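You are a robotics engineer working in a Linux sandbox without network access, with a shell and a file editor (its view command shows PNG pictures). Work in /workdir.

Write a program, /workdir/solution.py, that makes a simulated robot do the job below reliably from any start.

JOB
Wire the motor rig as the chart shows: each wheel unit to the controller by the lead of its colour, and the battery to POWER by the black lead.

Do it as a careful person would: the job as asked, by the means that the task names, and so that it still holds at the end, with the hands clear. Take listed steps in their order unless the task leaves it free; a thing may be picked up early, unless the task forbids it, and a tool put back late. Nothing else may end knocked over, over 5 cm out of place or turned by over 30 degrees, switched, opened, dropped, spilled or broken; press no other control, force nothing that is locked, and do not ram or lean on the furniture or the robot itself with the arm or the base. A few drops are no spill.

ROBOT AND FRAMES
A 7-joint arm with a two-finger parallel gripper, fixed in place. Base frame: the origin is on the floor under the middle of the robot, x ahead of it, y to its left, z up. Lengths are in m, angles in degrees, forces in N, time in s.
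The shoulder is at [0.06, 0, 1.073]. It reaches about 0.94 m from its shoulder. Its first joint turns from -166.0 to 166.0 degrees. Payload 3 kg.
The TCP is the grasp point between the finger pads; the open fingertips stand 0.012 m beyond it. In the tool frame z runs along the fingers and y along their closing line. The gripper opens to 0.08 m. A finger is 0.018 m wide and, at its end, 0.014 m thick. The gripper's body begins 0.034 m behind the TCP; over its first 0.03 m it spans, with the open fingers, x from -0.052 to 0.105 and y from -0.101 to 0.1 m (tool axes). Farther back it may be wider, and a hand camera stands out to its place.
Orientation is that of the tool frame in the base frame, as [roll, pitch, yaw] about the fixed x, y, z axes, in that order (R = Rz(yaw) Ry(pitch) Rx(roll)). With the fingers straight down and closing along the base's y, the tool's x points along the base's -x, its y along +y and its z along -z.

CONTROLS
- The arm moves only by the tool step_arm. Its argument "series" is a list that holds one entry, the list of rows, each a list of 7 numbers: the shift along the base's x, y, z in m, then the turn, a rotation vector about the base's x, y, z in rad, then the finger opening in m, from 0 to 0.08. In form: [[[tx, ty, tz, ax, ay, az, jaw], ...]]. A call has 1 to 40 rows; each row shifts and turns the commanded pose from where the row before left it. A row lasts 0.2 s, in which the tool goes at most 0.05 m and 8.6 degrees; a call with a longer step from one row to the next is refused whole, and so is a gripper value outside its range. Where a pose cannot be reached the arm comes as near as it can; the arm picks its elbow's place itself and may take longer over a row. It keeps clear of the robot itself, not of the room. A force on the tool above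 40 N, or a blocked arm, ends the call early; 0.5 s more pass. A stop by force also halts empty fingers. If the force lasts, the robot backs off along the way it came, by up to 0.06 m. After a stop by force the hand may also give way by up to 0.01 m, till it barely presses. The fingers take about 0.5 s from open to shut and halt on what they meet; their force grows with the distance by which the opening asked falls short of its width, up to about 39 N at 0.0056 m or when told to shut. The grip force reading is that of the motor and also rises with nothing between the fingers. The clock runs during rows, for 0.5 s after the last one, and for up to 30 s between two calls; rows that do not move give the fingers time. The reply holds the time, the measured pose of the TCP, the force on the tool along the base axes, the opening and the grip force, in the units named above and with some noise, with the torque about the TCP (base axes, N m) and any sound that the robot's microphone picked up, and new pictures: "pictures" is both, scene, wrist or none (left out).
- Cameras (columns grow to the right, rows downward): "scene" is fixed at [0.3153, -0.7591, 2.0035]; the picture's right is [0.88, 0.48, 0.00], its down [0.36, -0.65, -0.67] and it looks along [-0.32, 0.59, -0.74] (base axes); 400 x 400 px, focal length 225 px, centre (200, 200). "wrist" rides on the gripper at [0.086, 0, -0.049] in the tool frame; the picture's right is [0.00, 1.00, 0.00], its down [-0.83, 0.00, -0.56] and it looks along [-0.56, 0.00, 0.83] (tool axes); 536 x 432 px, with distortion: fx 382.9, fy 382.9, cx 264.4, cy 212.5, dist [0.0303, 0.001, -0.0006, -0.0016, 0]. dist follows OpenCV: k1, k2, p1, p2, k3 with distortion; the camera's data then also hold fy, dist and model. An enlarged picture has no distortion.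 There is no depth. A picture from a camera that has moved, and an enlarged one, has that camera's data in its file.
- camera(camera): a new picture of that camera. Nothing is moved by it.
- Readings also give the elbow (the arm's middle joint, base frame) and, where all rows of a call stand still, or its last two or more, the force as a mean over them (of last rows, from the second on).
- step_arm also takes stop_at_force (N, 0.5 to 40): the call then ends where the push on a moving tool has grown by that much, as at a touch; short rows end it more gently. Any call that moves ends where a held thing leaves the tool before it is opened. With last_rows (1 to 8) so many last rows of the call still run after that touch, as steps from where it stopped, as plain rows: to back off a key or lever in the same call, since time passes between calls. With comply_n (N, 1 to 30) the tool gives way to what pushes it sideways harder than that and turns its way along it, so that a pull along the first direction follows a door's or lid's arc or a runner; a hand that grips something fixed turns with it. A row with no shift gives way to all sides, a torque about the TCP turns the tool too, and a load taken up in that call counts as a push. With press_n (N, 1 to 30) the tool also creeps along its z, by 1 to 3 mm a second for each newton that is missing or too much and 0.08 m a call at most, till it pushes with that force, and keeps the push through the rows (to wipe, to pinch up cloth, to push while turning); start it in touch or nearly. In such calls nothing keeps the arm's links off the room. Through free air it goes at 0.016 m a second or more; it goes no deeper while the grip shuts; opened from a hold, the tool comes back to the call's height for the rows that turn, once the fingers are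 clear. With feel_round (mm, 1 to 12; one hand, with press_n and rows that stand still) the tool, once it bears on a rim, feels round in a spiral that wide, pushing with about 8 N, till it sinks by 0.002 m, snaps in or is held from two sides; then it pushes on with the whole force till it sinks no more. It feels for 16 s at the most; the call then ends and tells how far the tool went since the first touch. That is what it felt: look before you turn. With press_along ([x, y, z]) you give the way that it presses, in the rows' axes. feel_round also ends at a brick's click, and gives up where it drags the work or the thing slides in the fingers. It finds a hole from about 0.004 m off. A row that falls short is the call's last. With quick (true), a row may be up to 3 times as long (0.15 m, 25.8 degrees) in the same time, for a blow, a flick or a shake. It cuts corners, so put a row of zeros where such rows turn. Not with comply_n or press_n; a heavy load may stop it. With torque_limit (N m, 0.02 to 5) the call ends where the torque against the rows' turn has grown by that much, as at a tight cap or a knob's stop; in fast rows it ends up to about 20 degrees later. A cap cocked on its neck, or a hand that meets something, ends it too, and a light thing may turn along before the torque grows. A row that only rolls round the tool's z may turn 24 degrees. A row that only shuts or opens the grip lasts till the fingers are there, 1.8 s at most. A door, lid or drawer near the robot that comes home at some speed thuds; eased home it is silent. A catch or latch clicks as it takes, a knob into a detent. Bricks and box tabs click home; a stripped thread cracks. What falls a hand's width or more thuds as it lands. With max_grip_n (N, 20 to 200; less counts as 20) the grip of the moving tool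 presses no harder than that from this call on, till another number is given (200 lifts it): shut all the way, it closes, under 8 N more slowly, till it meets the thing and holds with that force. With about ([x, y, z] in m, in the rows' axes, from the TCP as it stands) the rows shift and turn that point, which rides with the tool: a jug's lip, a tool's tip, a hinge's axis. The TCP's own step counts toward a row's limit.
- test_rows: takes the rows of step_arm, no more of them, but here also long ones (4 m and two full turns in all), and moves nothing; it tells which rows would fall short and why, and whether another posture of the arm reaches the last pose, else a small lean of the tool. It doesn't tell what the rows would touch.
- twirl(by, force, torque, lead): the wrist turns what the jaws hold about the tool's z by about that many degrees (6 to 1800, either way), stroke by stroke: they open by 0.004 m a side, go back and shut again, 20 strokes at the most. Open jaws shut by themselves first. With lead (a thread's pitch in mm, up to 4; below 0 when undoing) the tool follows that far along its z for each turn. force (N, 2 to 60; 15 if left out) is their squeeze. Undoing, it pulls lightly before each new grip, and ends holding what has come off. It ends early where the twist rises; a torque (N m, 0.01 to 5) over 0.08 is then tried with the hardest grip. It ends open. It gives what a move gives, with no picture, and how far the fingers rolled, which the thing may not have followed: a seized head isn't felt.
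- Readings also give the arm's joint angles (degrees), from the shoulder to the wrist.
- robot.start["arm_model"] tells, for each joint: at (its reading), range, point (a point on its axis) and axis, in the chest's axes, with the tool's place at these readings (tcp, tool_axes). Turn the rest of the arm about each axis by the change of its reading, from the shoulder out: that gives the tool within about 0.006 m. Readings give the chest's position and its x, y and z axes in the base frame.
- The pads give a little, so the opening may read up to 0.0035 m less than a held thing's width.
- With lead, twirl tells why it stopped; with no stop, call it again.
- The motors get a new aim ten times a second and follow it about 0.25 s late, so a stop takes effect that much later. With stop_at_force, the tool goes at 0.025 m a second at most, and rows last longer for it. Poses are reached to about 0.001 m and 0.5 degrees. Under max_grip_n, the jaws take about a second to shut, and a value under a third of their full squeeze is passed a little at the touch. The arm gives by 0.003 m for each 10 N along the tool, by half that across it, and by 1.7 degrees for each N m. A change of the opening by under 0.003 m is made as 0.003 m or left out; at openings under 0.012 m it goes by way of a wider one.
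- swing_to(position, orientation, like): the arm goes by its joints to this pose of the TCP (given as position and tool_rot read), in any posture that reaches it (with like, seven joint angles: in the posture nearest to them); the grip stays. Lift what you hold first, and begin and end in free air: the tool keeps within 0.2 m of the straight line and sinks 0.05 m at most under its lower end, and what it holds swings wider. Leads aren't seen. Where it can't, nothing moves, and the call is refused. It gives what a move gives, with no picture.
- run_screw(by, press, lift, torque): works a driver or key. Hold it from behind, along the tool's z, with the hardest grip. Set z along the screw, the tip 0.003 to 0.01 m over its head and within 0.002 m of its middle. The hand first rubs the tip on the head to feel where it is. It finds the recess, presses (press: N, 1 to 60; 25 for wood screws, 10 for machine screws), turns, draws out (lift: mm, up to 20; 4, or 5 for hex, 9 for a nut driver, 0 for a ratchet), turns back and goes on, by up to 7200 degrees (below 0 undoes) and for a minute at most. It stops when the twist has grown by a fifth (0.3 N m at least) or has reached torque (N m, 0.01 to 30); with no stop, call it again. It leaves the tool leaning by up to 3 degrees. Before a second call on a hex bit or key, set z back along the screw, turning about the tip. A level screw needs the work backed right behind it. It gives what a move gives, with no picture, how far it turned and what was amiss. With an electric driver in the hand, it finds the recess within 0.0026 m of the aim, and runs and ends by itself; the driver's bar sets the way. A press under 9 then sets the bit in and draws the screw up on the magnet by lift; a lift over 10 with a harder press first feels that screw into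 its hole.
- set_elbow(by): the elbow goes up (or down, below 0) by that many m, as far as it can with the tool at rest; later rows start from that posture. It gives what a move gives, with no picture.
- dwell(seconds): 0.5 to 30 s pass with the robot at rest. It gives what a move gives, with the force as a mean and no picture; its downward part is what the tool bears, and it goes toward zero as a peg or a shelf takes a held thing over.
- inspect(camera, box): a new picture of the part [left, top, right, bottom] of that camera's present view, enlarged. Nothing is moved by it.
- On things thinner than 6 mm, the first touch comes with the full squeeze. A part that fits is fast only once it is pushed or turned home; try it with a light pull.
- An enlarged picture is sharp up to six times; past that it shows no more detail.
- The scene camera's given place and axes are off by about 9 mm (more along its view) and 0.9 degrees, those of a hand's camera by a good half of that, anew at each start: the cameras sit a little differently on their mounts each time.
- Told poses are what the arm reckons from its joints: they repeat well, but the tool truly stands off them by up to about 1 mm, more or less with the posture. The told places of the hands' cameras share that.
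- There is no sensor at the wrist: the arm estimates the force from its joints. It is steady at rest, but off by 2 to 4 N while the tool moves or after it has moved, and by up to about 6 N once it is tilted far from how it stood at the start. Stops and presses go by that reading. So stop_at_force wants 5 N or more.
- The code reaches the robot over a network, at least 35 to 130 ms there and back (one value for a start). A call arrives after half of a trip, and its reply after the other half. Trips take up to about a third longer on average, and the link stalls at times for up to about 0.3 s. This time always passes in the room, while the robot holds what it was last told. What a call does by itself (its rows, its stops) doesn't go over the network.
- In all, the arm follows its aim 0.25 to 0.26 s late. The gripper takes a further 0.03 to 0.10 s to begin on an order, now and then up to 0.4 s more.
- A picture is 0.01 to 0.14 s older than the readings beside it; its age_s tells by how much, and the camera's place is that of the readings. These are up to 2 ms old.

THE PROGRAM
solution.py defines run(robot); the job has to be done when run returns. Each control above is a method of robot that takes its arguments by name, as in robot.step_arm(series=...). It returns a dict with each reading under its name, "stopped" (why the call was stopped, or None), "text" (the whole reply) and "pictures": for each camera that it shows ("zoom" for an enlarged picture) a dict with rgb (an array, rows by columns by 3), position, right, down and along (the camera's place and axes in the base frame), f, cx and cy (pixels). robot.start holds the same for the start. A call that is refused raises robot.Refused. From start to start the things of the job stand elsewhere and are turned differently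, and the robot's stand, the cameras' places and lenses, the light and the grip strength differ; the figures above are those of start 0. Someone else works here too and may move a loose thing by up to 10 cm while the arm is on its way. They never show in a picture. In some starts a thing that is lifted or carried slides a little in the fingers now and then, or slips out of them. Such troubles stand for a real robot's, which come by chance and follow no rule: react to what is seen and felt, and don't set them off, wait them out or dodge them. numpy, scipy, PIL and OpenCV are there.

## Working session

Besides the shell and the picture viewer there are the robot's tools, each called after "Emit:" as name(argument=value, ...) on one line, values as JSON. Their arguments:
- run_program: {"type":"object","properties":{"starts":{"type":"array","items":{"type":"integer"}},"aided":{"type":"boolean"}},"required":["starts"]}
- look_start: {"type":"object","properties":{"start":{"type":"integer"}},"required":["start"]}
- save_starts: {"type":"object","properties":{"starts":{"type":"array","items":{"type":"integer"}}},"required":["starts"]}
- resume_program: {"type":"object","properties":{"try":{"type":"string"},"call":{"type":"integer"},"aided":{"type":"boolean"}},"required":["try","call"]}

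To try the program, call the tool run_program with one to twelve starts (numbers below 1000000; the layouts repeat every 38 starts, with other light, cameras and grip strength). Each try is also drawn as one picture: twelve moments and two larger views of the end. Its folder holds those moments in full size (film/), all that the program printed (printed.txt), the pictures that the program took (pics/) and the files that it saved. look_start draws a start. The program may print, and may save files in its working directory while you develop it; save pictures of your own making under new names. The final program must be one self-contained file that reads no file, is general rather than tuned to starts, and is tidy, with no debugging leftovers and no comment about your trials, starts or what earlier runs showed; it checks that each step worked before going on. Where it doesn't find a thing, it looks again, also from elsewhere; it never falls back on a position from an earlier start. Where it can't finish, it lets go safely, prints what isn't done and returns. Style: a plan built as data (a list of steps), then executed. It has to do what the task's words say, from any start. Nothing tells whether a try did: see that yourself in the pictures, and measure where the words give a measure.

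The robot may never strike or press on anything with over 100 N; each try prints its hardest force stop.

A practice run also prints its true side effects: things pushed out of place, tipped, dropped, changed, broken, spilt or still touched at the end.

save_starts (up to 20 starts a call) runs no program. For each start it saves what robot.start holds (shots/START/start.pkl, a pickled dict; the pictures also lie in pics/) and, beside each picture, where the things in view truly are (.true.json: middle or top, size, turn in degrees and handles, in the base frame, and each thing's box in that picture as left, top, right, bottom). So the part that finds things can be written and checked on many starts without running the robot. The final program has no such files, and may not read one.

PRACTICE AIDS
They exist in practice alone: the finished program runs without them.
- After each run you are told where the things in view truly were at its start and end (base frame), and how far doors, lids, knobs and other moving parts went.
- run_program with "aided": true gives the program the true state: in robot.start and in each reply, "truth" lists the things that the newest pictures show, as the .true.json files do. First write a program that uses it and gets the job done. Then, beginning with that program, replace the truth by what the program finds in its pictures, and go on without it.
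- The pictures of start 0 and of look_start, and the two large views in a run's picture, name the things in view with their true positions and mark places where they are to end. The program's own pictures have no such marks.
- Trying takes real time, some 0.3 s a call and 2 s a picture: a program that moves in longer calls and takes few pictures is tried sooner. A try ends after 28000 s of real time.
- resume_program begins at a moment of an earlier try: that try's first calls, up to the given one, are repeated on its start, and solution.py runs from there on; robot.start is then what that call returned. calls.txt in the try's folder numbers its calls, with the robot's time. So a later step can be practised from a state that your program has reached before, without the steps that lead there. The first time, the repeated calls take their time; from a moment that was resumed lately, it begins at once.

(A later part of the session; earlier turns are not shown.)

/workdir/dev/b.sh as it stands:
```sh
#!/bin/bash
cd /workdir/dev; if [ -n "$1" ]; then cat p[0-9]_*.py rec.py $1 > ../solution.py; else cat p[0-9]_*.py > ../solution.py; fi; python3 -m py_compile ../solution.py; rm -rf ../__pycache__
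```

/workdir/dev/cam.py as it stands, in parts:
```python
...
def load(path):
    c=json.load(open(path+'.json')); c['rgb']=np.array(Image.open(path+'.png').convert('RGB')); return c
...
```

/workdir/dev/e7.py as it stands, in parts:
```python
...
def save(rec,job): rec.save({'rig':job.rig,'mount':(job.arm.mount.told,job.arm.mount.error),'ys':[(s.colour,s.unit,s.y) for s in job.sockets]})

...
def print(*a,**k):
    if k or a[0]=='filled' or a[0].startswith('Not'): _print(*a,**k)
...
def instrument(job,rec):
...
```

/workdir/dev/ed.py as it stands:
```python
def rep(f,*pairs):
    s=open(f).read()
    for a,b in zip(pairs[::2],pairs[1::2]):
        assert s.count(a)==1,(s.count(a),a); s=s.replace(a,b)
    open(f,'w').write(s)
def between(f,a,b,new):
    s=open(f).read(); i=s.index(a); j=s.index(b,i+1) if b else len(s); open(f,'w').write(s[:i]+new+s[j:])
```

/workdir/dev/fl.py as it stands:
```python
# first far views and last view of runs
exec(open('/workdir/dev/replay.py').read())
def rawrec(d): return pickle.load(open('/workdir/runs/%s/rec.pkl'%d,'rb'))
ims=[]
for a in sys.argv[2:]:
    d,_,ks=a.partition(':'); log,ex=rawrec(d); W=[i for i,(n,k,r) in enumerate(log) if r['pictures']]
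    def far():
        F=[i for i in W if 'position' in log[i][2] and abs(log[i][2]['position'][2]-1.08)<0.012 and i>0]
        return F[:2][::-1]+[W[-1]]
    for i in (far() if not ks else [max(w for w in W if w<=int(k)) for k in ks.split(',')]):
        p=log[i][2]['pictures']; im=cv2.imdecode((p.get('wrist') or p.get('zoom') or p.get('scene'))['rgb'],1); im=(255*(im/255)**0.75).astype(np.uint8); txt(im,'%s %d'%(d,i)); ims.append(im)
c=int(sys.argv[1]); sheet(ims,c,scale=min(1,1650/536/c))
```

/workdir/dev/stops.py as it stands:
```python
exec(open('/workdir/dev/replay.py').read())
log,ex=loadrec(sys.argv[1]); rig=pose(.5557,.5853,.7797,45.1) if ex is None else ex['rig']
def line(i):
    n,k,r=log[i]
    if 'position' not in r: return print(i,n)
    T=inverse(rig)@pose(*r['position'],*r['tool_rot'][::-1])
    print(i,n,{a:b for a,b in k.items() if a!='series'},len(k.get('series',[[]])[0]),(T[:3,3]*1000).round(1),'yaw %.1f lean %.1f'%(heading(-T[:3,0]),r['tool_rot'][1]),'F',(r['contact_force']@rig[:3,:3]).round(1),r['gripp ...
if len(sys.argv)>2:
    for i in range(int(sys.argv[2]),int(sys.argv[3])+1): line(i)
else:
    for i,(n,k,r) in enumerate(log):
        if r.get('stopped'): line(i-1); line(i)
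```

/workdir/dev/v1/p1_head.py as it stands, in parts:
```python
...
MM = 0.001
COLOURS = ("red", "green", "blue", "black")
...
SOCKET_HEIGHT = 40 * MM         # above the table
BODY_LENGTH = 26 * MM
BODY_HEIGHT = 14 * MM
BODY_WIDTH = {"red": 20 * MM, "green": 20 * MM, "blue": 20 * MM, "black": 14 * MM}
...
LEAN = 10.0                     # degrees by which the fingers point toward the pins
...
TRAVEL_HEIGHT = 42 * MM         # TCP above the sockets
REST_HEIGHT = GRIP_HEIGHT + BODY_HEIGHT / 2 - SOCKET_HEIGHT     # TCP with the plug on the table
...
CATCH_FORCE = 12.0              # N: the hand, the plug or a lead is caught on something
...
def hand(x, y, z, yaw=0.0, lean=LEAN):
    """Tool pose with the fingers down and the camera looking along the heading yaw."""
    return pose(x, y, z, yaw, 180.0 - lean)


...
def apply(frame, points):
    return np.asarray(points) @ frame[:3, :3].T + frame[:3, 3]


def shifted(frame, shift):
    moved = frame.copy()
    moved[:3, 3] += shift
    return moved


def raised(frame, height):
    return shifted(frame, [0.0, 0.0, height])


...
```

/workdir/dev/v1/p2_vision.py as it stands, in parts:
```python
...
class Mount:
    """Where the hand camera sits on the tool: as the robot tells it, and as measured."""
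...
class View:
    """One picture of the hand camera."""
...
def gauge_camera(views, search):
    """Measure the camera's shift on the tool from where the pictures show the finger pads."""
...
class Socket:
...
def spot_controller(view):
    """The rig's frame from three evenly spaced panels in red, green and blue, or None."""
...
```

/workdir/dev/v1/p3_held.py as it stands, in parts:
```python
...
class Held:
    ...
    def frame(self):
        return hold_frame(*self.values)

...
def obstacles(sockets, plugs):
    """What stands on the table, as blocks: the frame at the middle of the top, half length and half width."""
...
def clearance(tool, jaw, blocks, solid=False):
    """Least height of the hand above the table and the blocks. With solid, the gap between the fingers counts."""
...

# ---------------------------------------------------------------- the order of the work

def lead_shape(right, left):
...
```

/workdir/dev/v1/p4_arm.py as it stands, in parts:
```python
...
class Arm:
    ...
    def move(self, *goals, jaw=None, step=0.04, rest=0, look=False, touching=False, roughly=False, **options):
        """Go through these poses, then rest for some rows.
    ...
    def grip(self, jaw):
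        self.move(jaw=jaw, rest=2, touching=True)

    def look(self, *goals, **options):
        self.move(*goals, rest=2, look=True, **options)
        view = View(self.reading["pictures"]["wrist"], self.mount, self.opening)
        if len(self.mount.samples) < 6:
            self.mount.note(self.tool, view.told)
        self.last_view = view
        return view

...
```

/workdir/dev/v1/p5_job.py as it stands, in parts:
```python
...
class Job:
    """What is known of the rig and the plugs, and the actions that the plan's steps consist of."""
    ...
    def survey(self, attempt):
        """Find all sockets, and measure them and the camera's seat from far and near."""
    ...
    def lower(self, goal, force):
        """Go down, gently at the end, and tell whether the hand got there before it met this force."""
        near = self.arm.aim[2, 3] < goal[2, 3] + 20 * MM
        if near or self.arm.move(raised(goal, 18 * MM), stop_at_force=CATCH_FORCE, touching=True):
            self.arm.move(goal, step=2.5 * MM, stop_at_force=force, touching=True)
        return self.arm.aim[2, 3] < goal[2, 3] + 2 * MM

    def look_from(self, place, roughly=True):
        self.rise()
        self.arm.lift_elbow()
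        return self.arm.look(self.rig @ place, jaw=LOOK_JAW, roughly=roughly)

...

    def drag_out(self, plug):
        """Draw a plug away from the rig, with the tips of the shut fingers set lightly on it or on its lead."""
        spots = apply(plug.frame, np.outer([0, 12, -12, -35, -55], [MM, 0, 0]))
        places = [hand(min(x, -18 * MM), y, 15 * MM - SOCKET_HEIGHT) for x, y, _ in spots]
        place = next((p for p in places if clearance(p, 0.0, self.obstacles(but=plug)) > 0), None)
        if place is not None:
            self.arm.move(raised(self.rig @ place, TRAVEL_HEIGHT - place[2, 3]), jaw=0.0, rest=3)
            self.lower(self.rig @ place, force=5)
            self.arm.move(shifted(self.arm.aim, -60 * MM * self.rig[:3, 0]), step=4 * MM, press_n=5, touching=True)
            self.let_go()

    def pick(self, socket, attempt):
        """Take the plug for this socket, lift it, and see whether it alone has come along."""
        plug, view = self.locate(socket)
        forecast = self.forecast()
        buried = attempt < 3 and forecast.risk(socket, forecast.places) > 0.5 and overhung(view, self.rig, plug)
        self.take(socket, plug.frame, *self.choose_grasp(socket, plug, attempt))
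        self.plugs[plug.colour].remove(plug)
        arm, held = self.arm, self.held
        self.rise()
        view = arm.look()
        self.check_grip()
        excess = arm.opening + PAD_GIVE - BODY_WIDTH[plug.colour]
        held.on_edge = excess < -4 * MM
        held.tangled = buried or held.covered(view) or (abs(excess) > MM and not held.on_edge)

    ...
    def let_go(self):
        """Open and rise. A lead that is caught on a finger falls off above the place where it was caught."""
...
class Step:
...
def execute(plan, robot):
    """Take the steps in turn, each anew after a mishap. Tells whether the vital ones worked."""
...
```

```bash
cd /workdir/dev; sed -n 1,178p p2_vision.py; cat rec.py; cat ../runs/025_start25/pics/002_wrist.json; wc -l ../runs/025_start25/calls.txt
```

```text
# ---------------------------------------------------------------- pictures

class Mount:
    """Where the hand camera sits on the tool: as the robot tells it, and as measured."""

    def __init__(self):
        self.samples = []
        self.told = np.eye(4)
        self.error = np.zeros(6)    # shift at the TCP (m), then turn about it (degrees)

    def note(self, tool, camera):
        self.samples.append(inverse(tool) @ camera)
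        samples = np.array(self.samples)
        self.told[:3, :3] = Rotation.from_matrix(samples[:, :3, :3]).mean().as_matrix()
        self.told[:3, 3] = np.median(samples[:, :3, 3], axis=0)

    def measured(self, error=None):
        return pose(*(self.error if error is None else error)) @ self.told


class View:
    """One picture of the hand camera."""

    def __init__(self, picture, mount, jaw):
        self.rgb = np.asarray(picture["rgb"], np.float32)
        self.size = np.array(self.rgb.shape[1::-1])
        self.focal = np.array([picture["f"], picture.get("fy", picture["f"])])
        self.centre = np.array([picture["cx"], picture["cy"]])
        self.dist = np.array(picture.get("dist", np.zeros(5)), float)
        self.told = np.eye(4)
        self.told[:3] = np.column_stack([picture[k] for k in ("right", "down", "along", "position")])
        self.mount = mount
        self.jaw = jaw

    @property
    def tool(self):
        return self.told @ inverse(self.mount.told)

    def camera(self, error=None):
        return self.tool @ self.mount.measured(error)

    def project(self, frame, points, error=None):
        """Pixels of points that are given in frame."""
        seen = apply(inverse(self.camera(error)) @ frame, points)
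        depth = np.maximum(seen[..., 2], 5 * MM)
        a, b = np.clip(seen[..., 0] / depth, -3, 3), np.clip(seen[..., 1] / depth, -3, 3)
        k1, k2, p1, p2, k3 = self.dist
        r = a * a + b * b
        gain = 1 + r * (k1 + r * (k2 + r * k3))
        bent = [a * gain + 2 * p1 * a * b + p2 * (r + 2 * a * a),
                b * gain + p1 * (r + 2 * b * b) + 2 * p2 * a * b]
        return np.stack(bent, axis=-1) * self.focal + self.centre

    def rays(self, pixels):
        """Directions, in the base frame, in which these pixels look."""
        flat = (np.asarray(pixels, float) - self.centre) / self.focal
        flat = cv2.undistortPoints(flat.reshape(-1, 1, 2), np.eye(3), self.dist).reshape(-1, 2)
        return np.c_[flat, np.ones(len(flat))] @ self.camera()[:3, :3].T

    def holds(self, pixels, margin=1):
        return np.all((pixels >= margin) & (pixels <= self.size - 1 - margin), axis=-1)

    @cached_property
    def unhidden(self):
        """1 where the picture shows the room, 0 where it shows a finger."""
        mask = np.ones(self.rgb.shape[:2], np.float32)
        tip = grid([-10, 10], [-1, 16], [-7, 12.5]) * MM
        shank = np.r_[grid([-11, 11], [-1, 19], [-5]), grid([-12, 12], [-1, 36], [-25])] * MM
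        for side, part in itertools.product((-1, 1), (tip, shank)):
            corners = (part + [0, self.jaw / 2, 0]) * [1, side, 1]
            fill_hull(mask, self.project(self.tool, corners), 0)
        return mask

    @cached_property
    def colours(self):
        """Where the picture has each colour, judged against the greys round about."""
        rgb = self.balanced
        red, green, blue = np.moveaxis(rgb, 2, 0)
        value = rgb.max(axis=2)
        small = np.clip(100 * value[::8, ::8], 0, 255).astype(np.uint8)
        around = cv2.resize(cv2.medianBlur(small, 21), value.shape[::-1]) / 100
        return {"red": (red > 1.75 * green) & (red > 1.6 * blue),
                "green": (green > 1.35 * red) & (green > 1.2 * blue),
                "blue": (blue > 1.6 * red) & (blue > 1.3 * green),
                "yellow": (green > 2 * blue) & (red > green) & (red < 1.75 * green),
                "black": (value < 0.62 * np.clip(around, 0.75, 1.3)) & (value - rgb.min(axis=2) < 0.13)}

    def mask(self, colour):
        return self.colours[colour] * self.unhidden

    def other_leads(self, colour):
        return np.max([self.mask(other) for other in COLOURS if other != colour], axis=0)

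    @cached_property
    def balanced(self):
        """The picture scaled so that its usual grey is 1, 1, 1."""
        rgb = cv2.GaussianBlur(self.rgb, (0, 0), 0.8) + 4
        some = rgb[::4, ::4].reshape(-1, 3)
        value = some.max(axis=1)
        grey = (some.min(axis=1) > 0.68 * value) & (value > 0.5 * np.median(value))
        return rgb / (np.median(some[grey], axis=0) if grey.any() else np.median(value))


def fill_hull(image, points, value):
    hull = cv2.convexHull(np.round(np.asarray(points) * 16).astype(np.int32))
    cv2.fillConvexPoly(image, hull, value, shift=4)


def sample(image, pixels):
    """The image's values at these pixels; 0 outside it."""
    table = pixels.reshape(-1, pixels.shape[-2], 2).astype(np.float32)
    parts = [cv2.remap(image, table[i:i + 30000], None, cv2.INTER_LINEAR) for i in range(0, len(table), 30000)]
    return np.concatenate(parts).reshape(pixels.shape[:-1] + image.shape[2:])


def along_edges(edges, count):
    """Evenly spread points on edges (..., 2 ends, 2), and the edges' normals."""
    run = edges[..., 1, :] - edges[..., 0, :]
    points = edges[..., :1, :] + np.linspace(0, 1, count)[:, None] * run[..., None, :]
    normals = run[..., ::-1] * [1, -1] / (np.linalg.norm(run, axis=-1, keepdims=True) + 1e-9)
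    return points, normals


def contrast(view, edges, gap):
    """Mean change of colour across each edge, along its normal; 0 outside the picture."""
    image = cv2.GaussianBlur(view.rgb, (0, 0), 0.6 * gap)
    points, normals = along_edges(edges, 10)
    across = gap * normals[..., None, :]
    inside = view.holds(points, gap)[..., None]
    change = (sample(image, points + across) - sample(image, points - across)) * inside
    return change.sum(axis=-2) / np.maximum(inside.sum(axis=-2), 3)


def trace(view, edges, reach, visible):
    """For each expected edge: the nearest true edge's place, its normal and a weight."""
    points, normals = along_edges(edges, 24)
    steps = np.arange(-reach - 2, reach + 2.01, 0.25)
    strip = points[:, None] + steps[:, None, None] * normals[:, None, None]
    usable = view.holds(strip)
    if visible is not None:
        usable &= sample(visible, strip) > 0.99
    usable = usable.all(axis=1)[:, None, :, None]
    profile = (sample(view.rgb, strip) * usable).sum(axis=2) / np.maximum(usable.sum(axis=2), 1)
    slope = 4 * np.linalg.norm(ndimage.gaussian_filter1d(profile, 3.5, axis=1, order=1, mode="nearest"), axis=2)
    best = 8 + np.argmax((slope * np.exp(-0.5 * (steps / reach) ** 2))[:, 8:-8], axis=1)
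    index = np.arange(len(edges))
    for _ in range(4):
        best += np.argmax([slope[index, best + k] for k in (-1, 0, 1)], axis=0) - 1
    low, peak, high = (slope[index, best + k] for k in (-1, 0, 1))
    offset = steps[best] + 0.125 * np.clip((high - low) / (2 * peak - low - high + 1e-9), -1, 1)
    found = (peak >= low) & (peak >= high) & (usable.mean(axis=(1, 2, 3)) > 0.7)
    weight = found * np.clip((peak - 0.5) / 3, 0, 1)
    return edges.mean(axis=1) + offset[:, None] * normals, normals, weight


def fit_edges(views, model, start, spread, reaches, noise=0.3, visible=None, prior=None):
    """Adjust the parameters till model(view, parameters), edges in pixels, lies on the pictures.

    Returns the parameters and, for each view and edge, whether the edge was seen there.
    """
    values, spread = np.array(start, float), np.array(spread, float)
    prior = values if prior is None else np.array(prior, float)
    visible = visible or [None] * len(views)
    for reach in reaches:
        traced = [trace(v, model(v, values), reach, m) for v, m in zip(views, visible)]
        places, normals, weights = (np.array(part) for part in zip(*traced))

        def misses(scaled):
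            middles = np.array([model(v, prior + scaled * spread).mean(axis=1) for v in views])
            return ((middles - places) * normals).sum(axis=2) / noise

        scaled = least_squares(lambda s: np.r_[(misses(s) * weights).ravel(), s],
                               (values - prior) / spread, loss="cauchy", f_scale=reach, max_nfev=30).x
        values = prior + scaled * spread
    return values, (weights > 0.1) & (np.abs(misses(scaled)) < 4)


# ---------------------------------------------------------------- the fingers as a gauge

# ======== development only
import pickle, time
np.set_printoptions(suppress=True, linewidth=170, precision=2)
class Rec:
    def __init__(s, robot):
        s._r=robot; s.start=robot.start; s.Refused=robot.Refused; s.log=[]; s.truth=robot.start.get('truth',[]); s._add('start',{},robot.start)
    def _add(s,name,kw,r):
        q=dict(r); q['pictures']={k:{**v,'rgb':cv2.imencode('.png',np.asarray(v['rgb']))[1]} for k,v in (r.get('pictures') or {}).items()}
        if r.get('truth') and q['pictures']: s.truth=r['truth']
        s.log.append((name,kw,q))
    def __getattr__(s,name):
        def call(**kw):
            r=getattr(s._r,name)(**kw); s._add(name,kw,r); return r
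        return call
    def save(s,extra=None): pickle.dump((s.log,extra),open('rec.pkl','wb'))
def tplugs(rec,job,colour):
    out=[]
    for t in rec.truth:
        if 'plug' in t['name'] and colour in t['name']:
            out.append(np.r_[apply(inverse(job.rig),t['centre'])*1000,(t['yaw']+90-heading(job.rig[:3,0])+180)%360-180,90-t['tilt']].round(1))
    return out
def pl(p): return '(%.1f %.1f yaw %.0f%s s%.2f)'%(p.x*1000,p.y*1000,p.yaw,' R%d'%p.roll if p.roll else '',p.score)
{"position": [0.1516, 0.2997, 1.1262], "right": [-0.712, 0.7022, 0.0013], "down": [0.5806, 0.5877, 0.5636], "along": [0.395, 0.402, -0.8261], "f": 382.9, "cx": 264.4, "cy": 212.5, "fy": 382.9, "dist": [0.0303, 0.001, -0.0006, -0.0016, 0], "model": "radial", "age_s": 0.071}276 ../runs/025_start25/calls.txt
```

```bash
cd /workdir/dev; python3 - <<'E'
from ed import *
rep('p5_job.py','''        places = [hand(min(x, -18 * MM), y, 15 * MM - SOCKET_HEIGHT) for x, y, _ in spots]
''','''        places = [hand(min(x, -17 * MM), y, 15 * MM - SOCKET_HEIGHT, lean=lean)
                  for x, y, _ in spots for lean in (LEAN, 2 * LEAN)]
''')
E
cat > e8x.py <<'E'

def saved(job,run,n):
    import json
    f='/workdir/runs/%s/pics/%03d_wrist'%(run,n); p=json.load(open(f+'.json')); p['rgb']=cv2.imread(f+'.png')[...,::-1]
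    return View(p,job.arm.mount,0.04)
def run(robot):
    rec=Rec(robot); job=Job(rec); instrument(job,rec); job.arm.jaw=0.04
    for _ in range(2): job.arm.look()
    job.rig=RIG; job.arm.mount.error=ERR; job.sockets=[Socket(*s) for s in SOCK]
    for s in job.sockets: s.filled=(s.colour,s.unit)!=('red','wheel unit')
    s=[s for s in job.sockets if not s.filled][0]
    try: execute([Step('c',partial(job.connect,s),6)],rec); job.look_from(hand(-.2,.1,.25))
    finally: print('filled',sum(s.filled for s in job.sockets),*job.ev); rec.save({'rig':job.rig,'mount':(job.arm.mount.told,job.arm.mount.error),'ys':SOCK})
E
cat > mk8.py <<'E'
import glob,json,pickle,sys
exec(''.join(open(f).read() for f in sorted(glob.glob('/workdir/dev/p[0-9]_*.py'))))
run_=sys.argv[1]
class A: pass
job=Job.__new__(Job); job.arm=A(); m=job.arm.mount=Mount(); job.plugs={c:[] for c in COLOURS}
m.told=pickle.load(open('/workdir/runs/024_start92/rec.pkl','rb'))[1]['mount'][0]
print('#',m.told.round(4).tolist(),file=sys.stderr); print('#',pickle.load(open('/workdir/runs/024_start94/rec.pkl','rb'))[1]['mount'][0].round(4).tolist(),file=sys.stderr)
def saved(f):
    p=json.load(open(f[:-3]+'json')); p['rgb']=cv2.imread(f)[...,::-1]; return View(p,m,0.04)
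V=[saved(f) for f in sorted(glob.glob('/workdir/runs/%s/pics/*_wrist.png'%run_))[1:8]]
gauge_camera(V[:1],search=True); job.rig=spot_controller(V.pop(0))
job.look_from=lambda *a,**k:V.pop(0)
job.survey(0)
print('RIG=np.array(%r); ERR=np.array(%r); SOCK=%r'%(job.rig.tolist(),m.error.tolist(),[(s.colour,s.unit,float(s.y)) for s in job.sockets]))
E
python3 mk8.py 025_start25 > e8h.py; cat e8h.py
```

```text
RIG=np.array([[0.7071340668226491, -0.7070794799738854, 0.00014331336372132837, 0.48723778125427436], [0.7070794944879503, 0.7071340533425434, -0.00013812316580896197, 0.4413960454644648], [-3.677703533869508e-06, 0.00019900553673435491, 0.9999999801916349, 0.7795119160458385], [0.0, 0.0, 0.0, 1.0]]); ERR=np.array([-0.00594031912406153, -0.000824762680249996, 0.0004755802802251242, 0.10907706224363656, 3.570564423937189e-06, -0.6768045549941646]); SOCK=[('red', 'controller', 0.07099880565817412), ('red', 'wheel unit', 0.17673291360044252), ('green', 'controller', 0.02512091892344021), ('green', 'wheel unit', -0.1729764874581679), ('blue', 'controller', -0.020886101550683423), ('blue', 'wheel unit', 0.2763648186332481), ('black', 'controller', -0.066974762107671), ('black', 'battery', -0.28267028076714057)]# [[0.0014, -0.8273, -0.5618, 0.0859], [1.0, 0.001, 0.001, 0.0003], [-0.0003, -0.5618, 0.8273, -0.0494], [0.0, 0.0, 0.0, 1.0]]
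# [[0.0004, -0.8269, -0.5624, 0.0858], [1.0, 0.0001, 0.0006, -0.0004], [-0.0004, -0.5624, 0.8269, -0.0496], [0.0, 0.0, 0.0, 1.0]]
```

```bash
cd /workdir/dev; cat e8h.py e5.py e8x.py > e8.py; bash b.sh e8.py; sed -n 238,246p ../runs/025_start25/calls.txt
```

```text
238 510.2 s step_arm
239 512.4 s step_arm
240 514.2 s step_arm
241 516.1 s step_arm
242 517.9 s step_arm
243 519.5 s step_arm
244 521.7 s step_arm
245 525.7 s step_arm
246 533.0 s step_arm
```

Emit:
resume_program(try="025_start25", call=243, aided=true)

```text
start 25: the program ran to its end; ended at 659 s after 46 calls; force stops 3, the hardest at 40 N; side effects: none; picture: runs/026_start25/film.png
truly, at the start (base frame, m): red motor lead middle [0.305, 0.265, 0.743]; red motor plug middle [0.373, 0.381, 0.747], turned -51.0 degrees; red motor plug middle [0.433, 0.301, 0.747], turned -53.0 degrees; green motor lead middle [0.285, 0.277, 0.744]; green motor plug middle [0.332, 0.402, 0.747], turned -43.0 degrees; green motor plug middle [0.405, 0.334, 0.747], turned -50.0 degrees; blue motor lead middle [0.144, 0.473, 0.743]; black power lead middle [0.409, 0.085, 0.741]; black power plug middle [0.392, 0.217, 0.747], turned -15.0 degrees; black power plug middle [0.489, 0.192, 0.747], turned -15.0 degrees
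truly, at the end (base frame, m): red motor lead middle [0.38, 0.407, 0.757]; red motor plug middle [0.362, 0.544, 0.747], turned 33.0 degrees; red motor plug middle [0.427, 0.483, 0.78], turned -45.0 degrees; green motor lead middle [0.434, 0.325, 0.759]; green motor plug middle [0.46, 0.45, 0.78], turned -45.0 degrees; green motor plug middle [0.6, 0.31, 0.78], turned -45.0 degrees; blue motor lead middle [0.317, 0.453, 0.76]; blue motor plug middle [0.282, 0.628, 0.78], turned -45.0 degrees; blue motor plug middle [0.492, 0.418, 0.78], turned -45.0 degrees; black power lead middle [0.52, 0.23, 0.758]; black power plug middle [0.525, 0.385, 0.78], turned -45.0 degrees
filled 7 4:search2 4:drag 10:hand had no room at plug 11:drag 17:hand had no room at plug 18:drag 24:hand had no room at plug 25:drag 31:hand had no room at plug 32:drag 38:hand had no room at plug 39:drag 45:hand had no room at plug
```

```bash
cd /workdir/dev; cat ../runs/026_start25/log.txt | cut -c1-220 | head -30; python3 stops.py 026_start25 3 18; python3 fl.py 3 026_start25:4,11,18
```

```text
[2] CONNECT red lead to the wheel unit 0
[3]   saw red (-14.4 153.5 yaw 88 s0.82) [-16.7 153.3 -29.5  76.   18. ] [-13.2  72.    0.5   0.    0. ]
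[4]   saw red (-15.0 153.5 yaw 84 s0.70) [-16.7 153.3 -29.5  76.   18. ] [-13.2  72.    0.5   0.    0. ]
[4]   DRAG
[7]     STOP stopped in row 5: the force on the tool changed by as much as was asked; the commanded pose now lies on the row's line, as far along as the tool got
[10]   TROUBLE in pick the hand had no room at the plug
[10] CONNECT red lead to the wheel unit 1
[11]   saw red (-15.5 155.6 yaw 78 s0.95) [-15.3 156.2 -32.5  78.    0. ] [-13.2  72.    0.5   0.    0. ]
[11]   DRAG
[14]     STOP stopped in row 4: the force on the tool changed by as much as was asked; the commanded pose now lies on the row's line, as far along as the tool got
[17]   TROUBLE in pick the hand had no room at the plug
[17] CONNECT red lead to the wheel unit 2
[18]   saw red (-15.8 156.7 yaw 78 s0.95) [-16.  156.9 -32.5  78.    0. ] [-13.2  72.    0.5   0.    0. ]
[18]   DRAG
[21]     STOP stopped in row 4: the force on the tool changed by as much as was asked; the commanded pose now lies on the row's line, as far along as the tool got
[23]     STOP stopped in row 1: the force on the tool passed its limit at 40 N (the readings are from after the stop); the commanded pose is now the measured one
[24]   TROUBLE in pick the hand had no room at the plug
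[24] CONNECT red lead to the wheel unit 3
[25]   saw red (-16.1 157.1 yaw 78 s0.94) [-16.7 157.6 -32.5  78.    0. ] [-13.2  72.    0.5   0.    0. ]
[25]   DRAG
[28]     STOP stopped in row 4: the force on the tool changed by as much as was asked; the commanded pose now lies on the row's line, as far along as the tool got
[31]   TROUBLE in pick the hand had no room at the plug
[31] CONNECT red lead to the wheel unit 4
[32]   saw red (-16.3 158.6 yaw 78 s0.95) [-16.7 159.  -32.5  78.    0. ] [-13.2  72.    0.5   0.    0. ]
[32]   DRAG
[35]     STOP stopped in row 4: the force on the tool changed by as much as was asked; the commanded pose now lies on the row's line, as far along as the tool got
[38]   TROUBLE in pick the hand had no room at the plug
[38] CONNECT red lead to the wheel unit 5
[39]   saw red (-16.7 158.6 yaw 78 s0.95) [-16.7 159.  -32.5  78.    0. ] [-13.2  72.    0.5   0.    0. ]
[39]   DRAG
3 step_arm {'pictures': 'wrist'} 8 [-169.9  176.4  250. ] yaw 0.0 lean 0.1 F [0.1 0.8 1.1] 0.04 523.7  
4 step_arm {'pictures': 'wrist'} 9 [-21.9 146.1  42.1] yaw 45.0 lean 10.1 F [-0.4  1.2  2.5] 0.04 528.4  
5 step_arm {} 9 [-16.9 153.3  42.5] yaw 0.0 lean 20.0 F [-0.4  1.1  1.2] 0.0 537.6  
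6 step_arm {'stop_at_force': 12.0} 2 [-16.9 153.9  -6.9] yaw 0.0 lean 20.0 F [-0.8 -1.1  3.2] 0.0 540.1  
7 step_arm {'stop_at_force': 5} 8 [-17.4 153.8 -11.4] yaw 0.0 lean 20.0 F [-0.4  0.   3.3] 0.0 541.6 stopped in row 5: the force on the tool changed by as much as was asked; the commanded pose now lies on the ro 
8 step_arm {'press_n': 5} 15 [-69.3 154.2 -25.3] yaw 0.0 lean 20.3 F [2.3 0.9 6.5] 0.0 545.2  
9 step_arm {} 2 [-69.7 154.2 -25.3] yaw 0.0 lean 20.3 F [-1.   0.4  2.5] 0.0079 546.8  
10 step_arm {'stop_at_force': 7} 2 [-70.9 153.9  49.2] yaw 0.0 lean 19.8 F [-1.8 -0.4 -0.6] 0.0079 550.5  
11 step_arm {'pictures': 'wrist'} 8 [-22.8 145.6  39.9] yaw 44.8 lean 9.6 F [-2.3  1.   1.6] 0.04 552.7  
12 step_arm {} 9 [-16.9 156.4  42.7] yaw 0.3 lean 20.2 F [-0.4 -0.8  0.7] 0.0 559.6  
13 step_arm {'stop_at_force': 12.0} 2 [-17.1 155.4  -7.1] yaw -0.1 lean 19.7 F [-0.8  0.4  2. ] 0.0 562.3  
14 step_arm {'stop_at_force': 5} 8 [-17.1 155.8 -11.7] yaw -0.1 lean 19.6 F [-0.9  0.8  3.3] 0.0 563.7 stopped in row 4: the force on the tool changed by as much as was asked; the commanded pose now lies on the ro 
15 step_arm {'press_n': 5} 15 [-69.6 155.9 -25.4] yaw -0.1 lean 20.1 F [3.3 0.8 5.2] 0.0 567.3  
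16 step_arm {} 2 [-70.1 155.9 -25.4] yaw -0.1 lean 20.0 F [0.4 1.  0.8] 0.0079 568.7  
17 step_arm {'stop_at_force': 7} 2 [-71.  156.   49.5] yaw -0.1 lean 20.1 F [-0.1  0.6  1.7] 0.0079 572.4  
18 step_arm {'pictures': 'wrist'} 8 [-24.  148.6  39.7] yaw 45.1 lean 9.5 F [-0.2  1.6  1.7] 0.04 574.5  
```

View /workdir/pics/m.png

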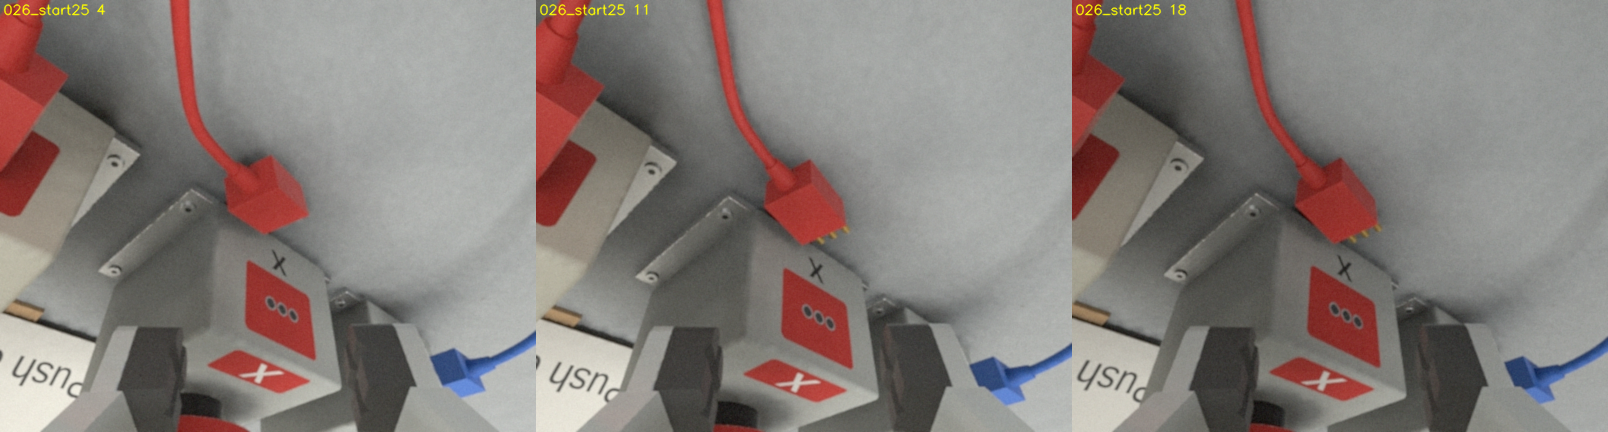

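```bash
cd /workdir/dev; python3 stops.py 026_start25 19 46 | cut -c1-170; grep -l DRAG ../runs/*/log.txt; for f in $(grep -l DRAG ../runs/*/log.txt | grep -v 026); do echo $f; grep -B1 -A6 DRAG $f | grep -E "saw|DRAG" | cut -c1-150 | head -8; done
```

```text
19 step_arm {} 9 [-16.4 157.3  42.4] yaw 0.2 lean 20.2 F [-0.6 -0.1  2.2] 0.0 581.9  
20 step_arm {'stop_at_force': 12.0} 2 [-17.  156.3  -6.6] yaw -0.3 lean 20.2 F [-0.7  0.7  2.6] 0.0 584.5  
21 step_arm {'stop_at_force': 5} 8 [-16.6 155.6 -11.5] yaw -0.3 lean 20.1 F [-2.   0.8  2.8] 0.0 585.8 stopped in row 4: the force on the tool changed by as much as was a
22 step_arm {'press_n': 5} 15 [-70.  156.4 -25.2] yaw -0.3 lean 20.3 F [2.  1.6 3.5] 0.0 589.4  
23 step_arm {} 2 [-71.4 156.4 -25.3] yaw -0.3 lean 20.1 F [-1.7  1.1  3.4] 0.0079 590.2 stopped in row 1: the force on the tool passed its limit at 40 N (the readings are
24 step_arm {'stop_at_force': 7} 2 [-70.2 156.4  52. ] yaw -0.3 lean 20.3 F [-1.3 -0.  -0. ] 0.0079 593.9  
25 step_arm {'pictures': 'wrist'} 8 [-22.4 149.4  41.6] yaw 45.1 lean 10.1 F [-0.5  0.1  2.5] 0.04 596.0  
26 step_arm {} 9 [-16.9 157.8  43.3] yaw 0.0 lean 20.1 F [ 0.4 -0.6  1.9] 0.0 603.0  
27 step_arm {'stop_at_force': 12.0} 2 [-17.2 156.9  -7.5] yaw 0.0 lean 20.0 F [-2.3 -0.2  2.3] 0.0 605.6  
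28 step_arm {'stop_at_force': 5} 8 [-17.1 156.9 -11.5] yaw 0.0 lean 20.0 F [-2.5  0.3  3.3] 0.0 607.0 stopped in row 4: the force on the tool changed by as much as was as
29 step_arm {'press_n': 5} 15 [-69.2 157.4 -25.5] yaw 0.0 lean 20.2 F [2.6 0.5 5. ] 0.0 610.6  
30 step_arm {} 2 [-69.6 157.4 -25.5] yaw 0.0 lean 20.2 F [-0.8 -0.1  1.9] 0.0079 612.2  
31 step_arm {'stop_at_force': 7} 2 [-71.2 157.3  50.8] yaw -0.2 lean 20.0 F [-0.6 -0.2 -0.7] 0.0079 615.9  
32 step_arm {'pictures': 'wrist'} 8 [-24.8 149.4  40.3] yaw 45.0 lean 10.0 F [0.1 1.  0.3] 0.04 618.1  
33 step_arm {} 9 [-16.9 158.4  43. ] yaw 0.1 lean 19.7 F [-1.1 -1.3  0.5] 0.0 625.1  
34 step_arm {'stop_at_force': 12.0} 2 [-17.4 158.6  -6.9] yaw -0.1 lean 20.1 F [-1.1  1.5  0.7] 0.0 627.6  
35 step_arm {'stop_at_force': 5} 8 [-17.1 158.3 -11.7] yaw -0.1 lean 20.1 F [-0.9  1.3  2.7] 0.0 629.2 stopped in row 4: the force on the tool changed by as much as was a
36 step_arm {'press_n': 5} 15 [-69.7 158.5 -25.3] yaw -0.1 lean 20.4 F [3.5 0.5 4. ] 0.0 632.8  
37 step_arm {} 2 [-70.1 158.5 -25.3] yaw -0.1 lean 20.3 F [-0.4  0.6  1.4] 0.0079 634.4  
38 step_arm {'stop_at_force': 7} 2 [-71.4 158.7  50.2] yaw 0.0 lean 19.9 F [ 1.1  0.8 -0.3] 0.0079 638.0  
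39 step_arm {'pictures': 'wrist'} 8 [-24.8 151.4  39.9] yaw 44.8 lean 9.4 F [-1.3 -0.3  0.5] 0.04 640.2  
40 step_arm {} 9 [-16.8 159.3  43.1] yaw 0.1 lean 20.2 F [-0.4 -0.5  2.2] 0.0 647.4  
41 step_arm {'stop_at_force': 12.0} 2 [-16.8 158.8  -6.6] yaw 0.1 lean 20.2 F [-1.5  0.4  2.4] 0.0 650.0  
42 step_arm {'stop_at_force': 5} 8 [-16.4 157.9 -11.6] yaw 0.1 lean 20.2 F [-1.3  0.5  3.8] 0.0 651.5 stopped in row 5: the force on the tool changed by as much as was as
43 step_arm {'press_n': 5} 15 [-27.3 159.1 -11.9] yaw 0.2 lean 20.3 F [1.6 1.3 0.7] 0.0 652.8 stopped in row 4: the force on the tool passed its limit at 40 N (the readin
44 step_arm {} 2 [-26.5 159.1 -11.6] yaw 0.2 lean 20.3 F [0.8 1.5 0.7] 0.0079 653.8  
45 step_arm {'stop_at_force': 7} 2 [-26.8 158.7  52.3] yaw 0.2 lean 20.3 F [-0.2  1.9  1. ] 0.0079 656.9  
46 step_arm {'pictures': 'wrist'} 9 [-198.9   99.7  251. ] yaw 0.2 lean 10.0 F [-0.   1.  -0.3] 0.04 659.3  
../runs/018_start38/log.txt
../runs/019_start38/log.txt
../runs/026_start25/log.txt
../runs/018_start38/log.txt
[50]   saw black (-20.6 -257.2 yaw -88 s0.79) [ -13.5  -73.5    0.5 -167.1    0. ] [ -23.7 -260.2  -27.3 -170.1   26. ]
[50]   DRAG
../runs/019_start38/log.txt
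[3]   saw black (-19.4 -259.1 yaw -102 s0.71) [ -23.7 -260.2  -27.3 -170.1   26. ]
[3]   DRAG
[10]   saw black [ -21.6 -263.7  -29.3 -169.1   18. ]
[11]   saw black (-19.8 -263.5 yaw -93 s0.80) [ -13.5  -73.5    0.5 -162.1    0. ] [ -21.6 -263.7  -29.3 -169.1   18. ]
[12]   saw black (-19.0 -263.5 yaw -99 s0.68) [ -21.6 -263.7  -29.3 -169.1   18. ]
[12]   DRAG
[19]   saw black [ -20.2 -263.7  -29.3 -168.1   18. ]
[20]   saw black (-17.9 -263.5 yaw -91 s0.80) [ -13.5  -73.5    0.5 -160.1    0. ] [ -20.2 -263.7  -29.3 -168.1   18. ]
```

```bash
cd /workdir/dev; python3 - <<'E'
from ed import *
between('p5_job.py','    def drag_out(self, plug):','    def pick(','''    def drag_out(self, plug):
        """Pinch a plug that lies too near the rig, or else its lead, and draw it away along the table."""
        arm = self.arm
        for place, jaw in itertools.islice(pinches(plug, self.obstacles(but=plug)), 1):
            arm.move(raised(self.rig @ place, TRAVEL_HEIGHT - place[2, 3]), jaw=jaw, rest=2)
            self.lower(self.rig @ place, force=5)
            arm.grip(0.0)
            arm.move(shifted(arm.tool, self.rig[:3, :3] @ [-55 * MM, 0, 2 * MM]), stop_at_force=CATCH_FORCE, touching=True)
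            self.let_go()

''')
rep('p3_held.py','''# ---------------------------------------------------------------- the order of the work
''','''def pinches(plug, blocks):
    """The ways to pinch the plug, however it is turned, or its lead, with the hand square to the rig."""
    span = np.abs(plug.frame[1, :3]) @ [BODY_LENGTH, BODY_WIDTH[plug.colour], BODY_HEIGHT]
    spots = [(0, REST_HEIGHT + 3 * MM, span + 8 * MM)] + [(along, REST_HEIGHT - 3 * MM, 25 * MM) for along in (-35, -55)]
    for (along, height, jaw), lean in itertools.product(spots, (LEAN, 2 * LEAN)):
        x, y, _ = apply(plug.frame, [along * MM, 0, 0])
        tool = hand(min(x, -17 * MM), y, height, lean=lean)
        if clearance(tool, jaw, blocks) > 0:
            yield tool, jaw


# ---------------------------------------------------------------- the order of the work
''')
E
bash b.sh e8.py
```

```text
(no output)
```

Emit:
resume_program(try="025_start25", call=243, aided=true)

```text
start 25: the program ran to its end; ended at 730 s after 83 calls; force stops 0; side effects: none; picture: runs/027_start25/film.png
truly, at the start (base frame, m): red motor lead middle [0.305, 0.265, 0.743]; red motor plug middle [0.373, 0.381, 0.747], turned -51.0 degrees; red motor plug middle [0.433, 0.301, 0.747], turned -53.0 degrees; green motor lead middle [0.285, 0.277, 0.744]; green motor plug middle [0.332, 0.402, 0.747], turned -43.0 degrees; green motor plug middle [0.405, 0.334, 0.747], turned -50.0 degrees; blue motor lead middle [0.144, 0.473, 0.743]; black power lead middle [0.409, 0.085, 0.741]; black power plug middle [0.392, 0.217, 0.747], turned -15.0 degrees; black power plug middle [0.489, 0.192, 0.747], turned -15.0 degrees
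truly, at the end (base frame, m): red motor lead middle [0.362, 0.414, 0.758]; red motor plug middle [0.363, 0.531, 0.751], turned 88.0 degrees; red motor plug middle [0.427, 0.483, 0.78], turned -45.0 degrees; green motor lead middle [0.439, 0.315, 0.757]; green motor plug middle [0.46, 0.45, 0.78], turned -45.0 degrees; green motor plug middle [0.6, 0.31, 0.78], turned -45.0 degrees; blue motor lead middle [0.316, 0.454, 0.758]; blue motor plug middle [0.281, 0.628, 0.779], turned -46.0 degrees; blue motor plug middle [0.492, 0.418, 0.78], turned -45.0 degrees; black power lead middle [0.52, 0.23, 0.758]; black power plug middle [0.525, 0.385, 0.78], turned -45.0 degrees
filled 7 4:search2 4:drag 11:hand had no room at plug 13:search2 22:plug has slid too far in 36:plug has to be turned fi 50:plug has to be turned fi 57:elbow 60:search2 66:plug has to be turned fi 75:search2 75:drag 82:hand had no room at plug
```

```bash
cd /workdir/dev; cut -c1-170 ../runs/027_start25/log.txt; python3 fl.py 4 027_start25:4,12,13,19,21,30,36,44,50,60,66,75
```

```text
[2] CONNECT red lead to the wheel unit 0
[3]   saw red (-14.5 153.3 yaw 90 s0.85) [-16.7 153.3 -29.5  76.   18. ] [-13.2  72.    0.5   0.    0. ]
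[4]   saw red (-15.9 153.8 yaw 77 s0.75) [-16.7 153.3 -29.5  76.   18. ] [-13.2  72.    0.5   0.    0. ]
[4]   DRAG
[11]   TROUBLE in pick the hand had no room at the plug
[11] CONNECT red lead to the wheel unit 1
[12]   saw red (-71.4 161.6 yaw 106 s0.75) [-71.9 160.4 -29.5 105.   14. ] [-13.2  72.    0.5   0.    0. ]
[13]   saw red (-69.5 160.5 yaw 116 s0.73) [-71.9 160.4 -29.5 105.   14. ] [-13.2  72.    0.5   0.    0. ]
[19]   picked 0.0191 43.5 [ -5.41   0.   -15.75  -8.18   0.     0.  ] cover False False
[22]   TROUBLE in present the plug has slid too far in the fingers
[22] CONNECT red lead to the wheel unit 2
[22]   LAY DOWN
[30]   saw red (-44.2 187.0 yaw -153 R90 s0.65) [-47.1 188.  -26.5 115.   15. ] [-13.2  72.    0.5   0.    0. ]
[36]   picked 0.0132 42.8 [ -2.24   0.   -11.05  -0.21 180.     0.  ] cover False False
[36]   TROUBLE in connect the plug has to be turned first
[36] CONNECT red lead to the wheel unit 3
[36]   LAY DOWN
[44]   saw red (-50.9 164.9 yaw -74 R25 s0.83) [-52.8 166.8 -27.5 102.    0. ]
[50]   picked 0.013 42.7 [  2.47   0.   -15.59  -0.1    0.     0.  ] cover False False
[50]   TROUBLE in connect the plug has to be turned first
[50] CONNECT red lead to the wheel unit 4
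[50]   LAY DOWN
[59]   saw red (-38.0 185.5 yaw -33 s0.70) [-45.  187.3 -28.5 145.    0. ] [-13.2  72.    0.5   0.   -1. ]
[60]   saw red (-40.0 185.5 yaw -32 s0.70) [-45.  187.3 -28.5 145.    0. ] [-13.2  72.    0.5   0.   -1. ]
[66]   picked 0.0132 43.3 [  1.65   0.   -10.55  -0.19   0.     0.  ] cover False False
[66]   TROUBLE in connect the plug has to be turned first
[66] CONNECT red lead to the wheel unit 5
[66]   LAY DOWN
[68]     STOP stopped in row 6: the force on the tool changed by as much as was asked; the commanded pose now lies on the row's line, as far along as the tool got
[74]   saw red (-13.4 152.6 yaw -35 R25 s0.71) [-16.  155.4 -28.5 134.    0. ] [-13.2  72.    0.5   0.   -1. ]
[75]   saw red (-10.3 154.0 yaw -41 s0.73) [-16.  155.4 -28.5 134.    0. ] [-13.2  72.    0.5   0.   -1. ]
[75]   DRAG
[80]     STOP stopped in row 1: the force on the tool changed by as much as was asked; the commanded pose now lies on the row's line, as far along as the tool got
[82]   TROUBLE in pick the hand had no room at the plug
```

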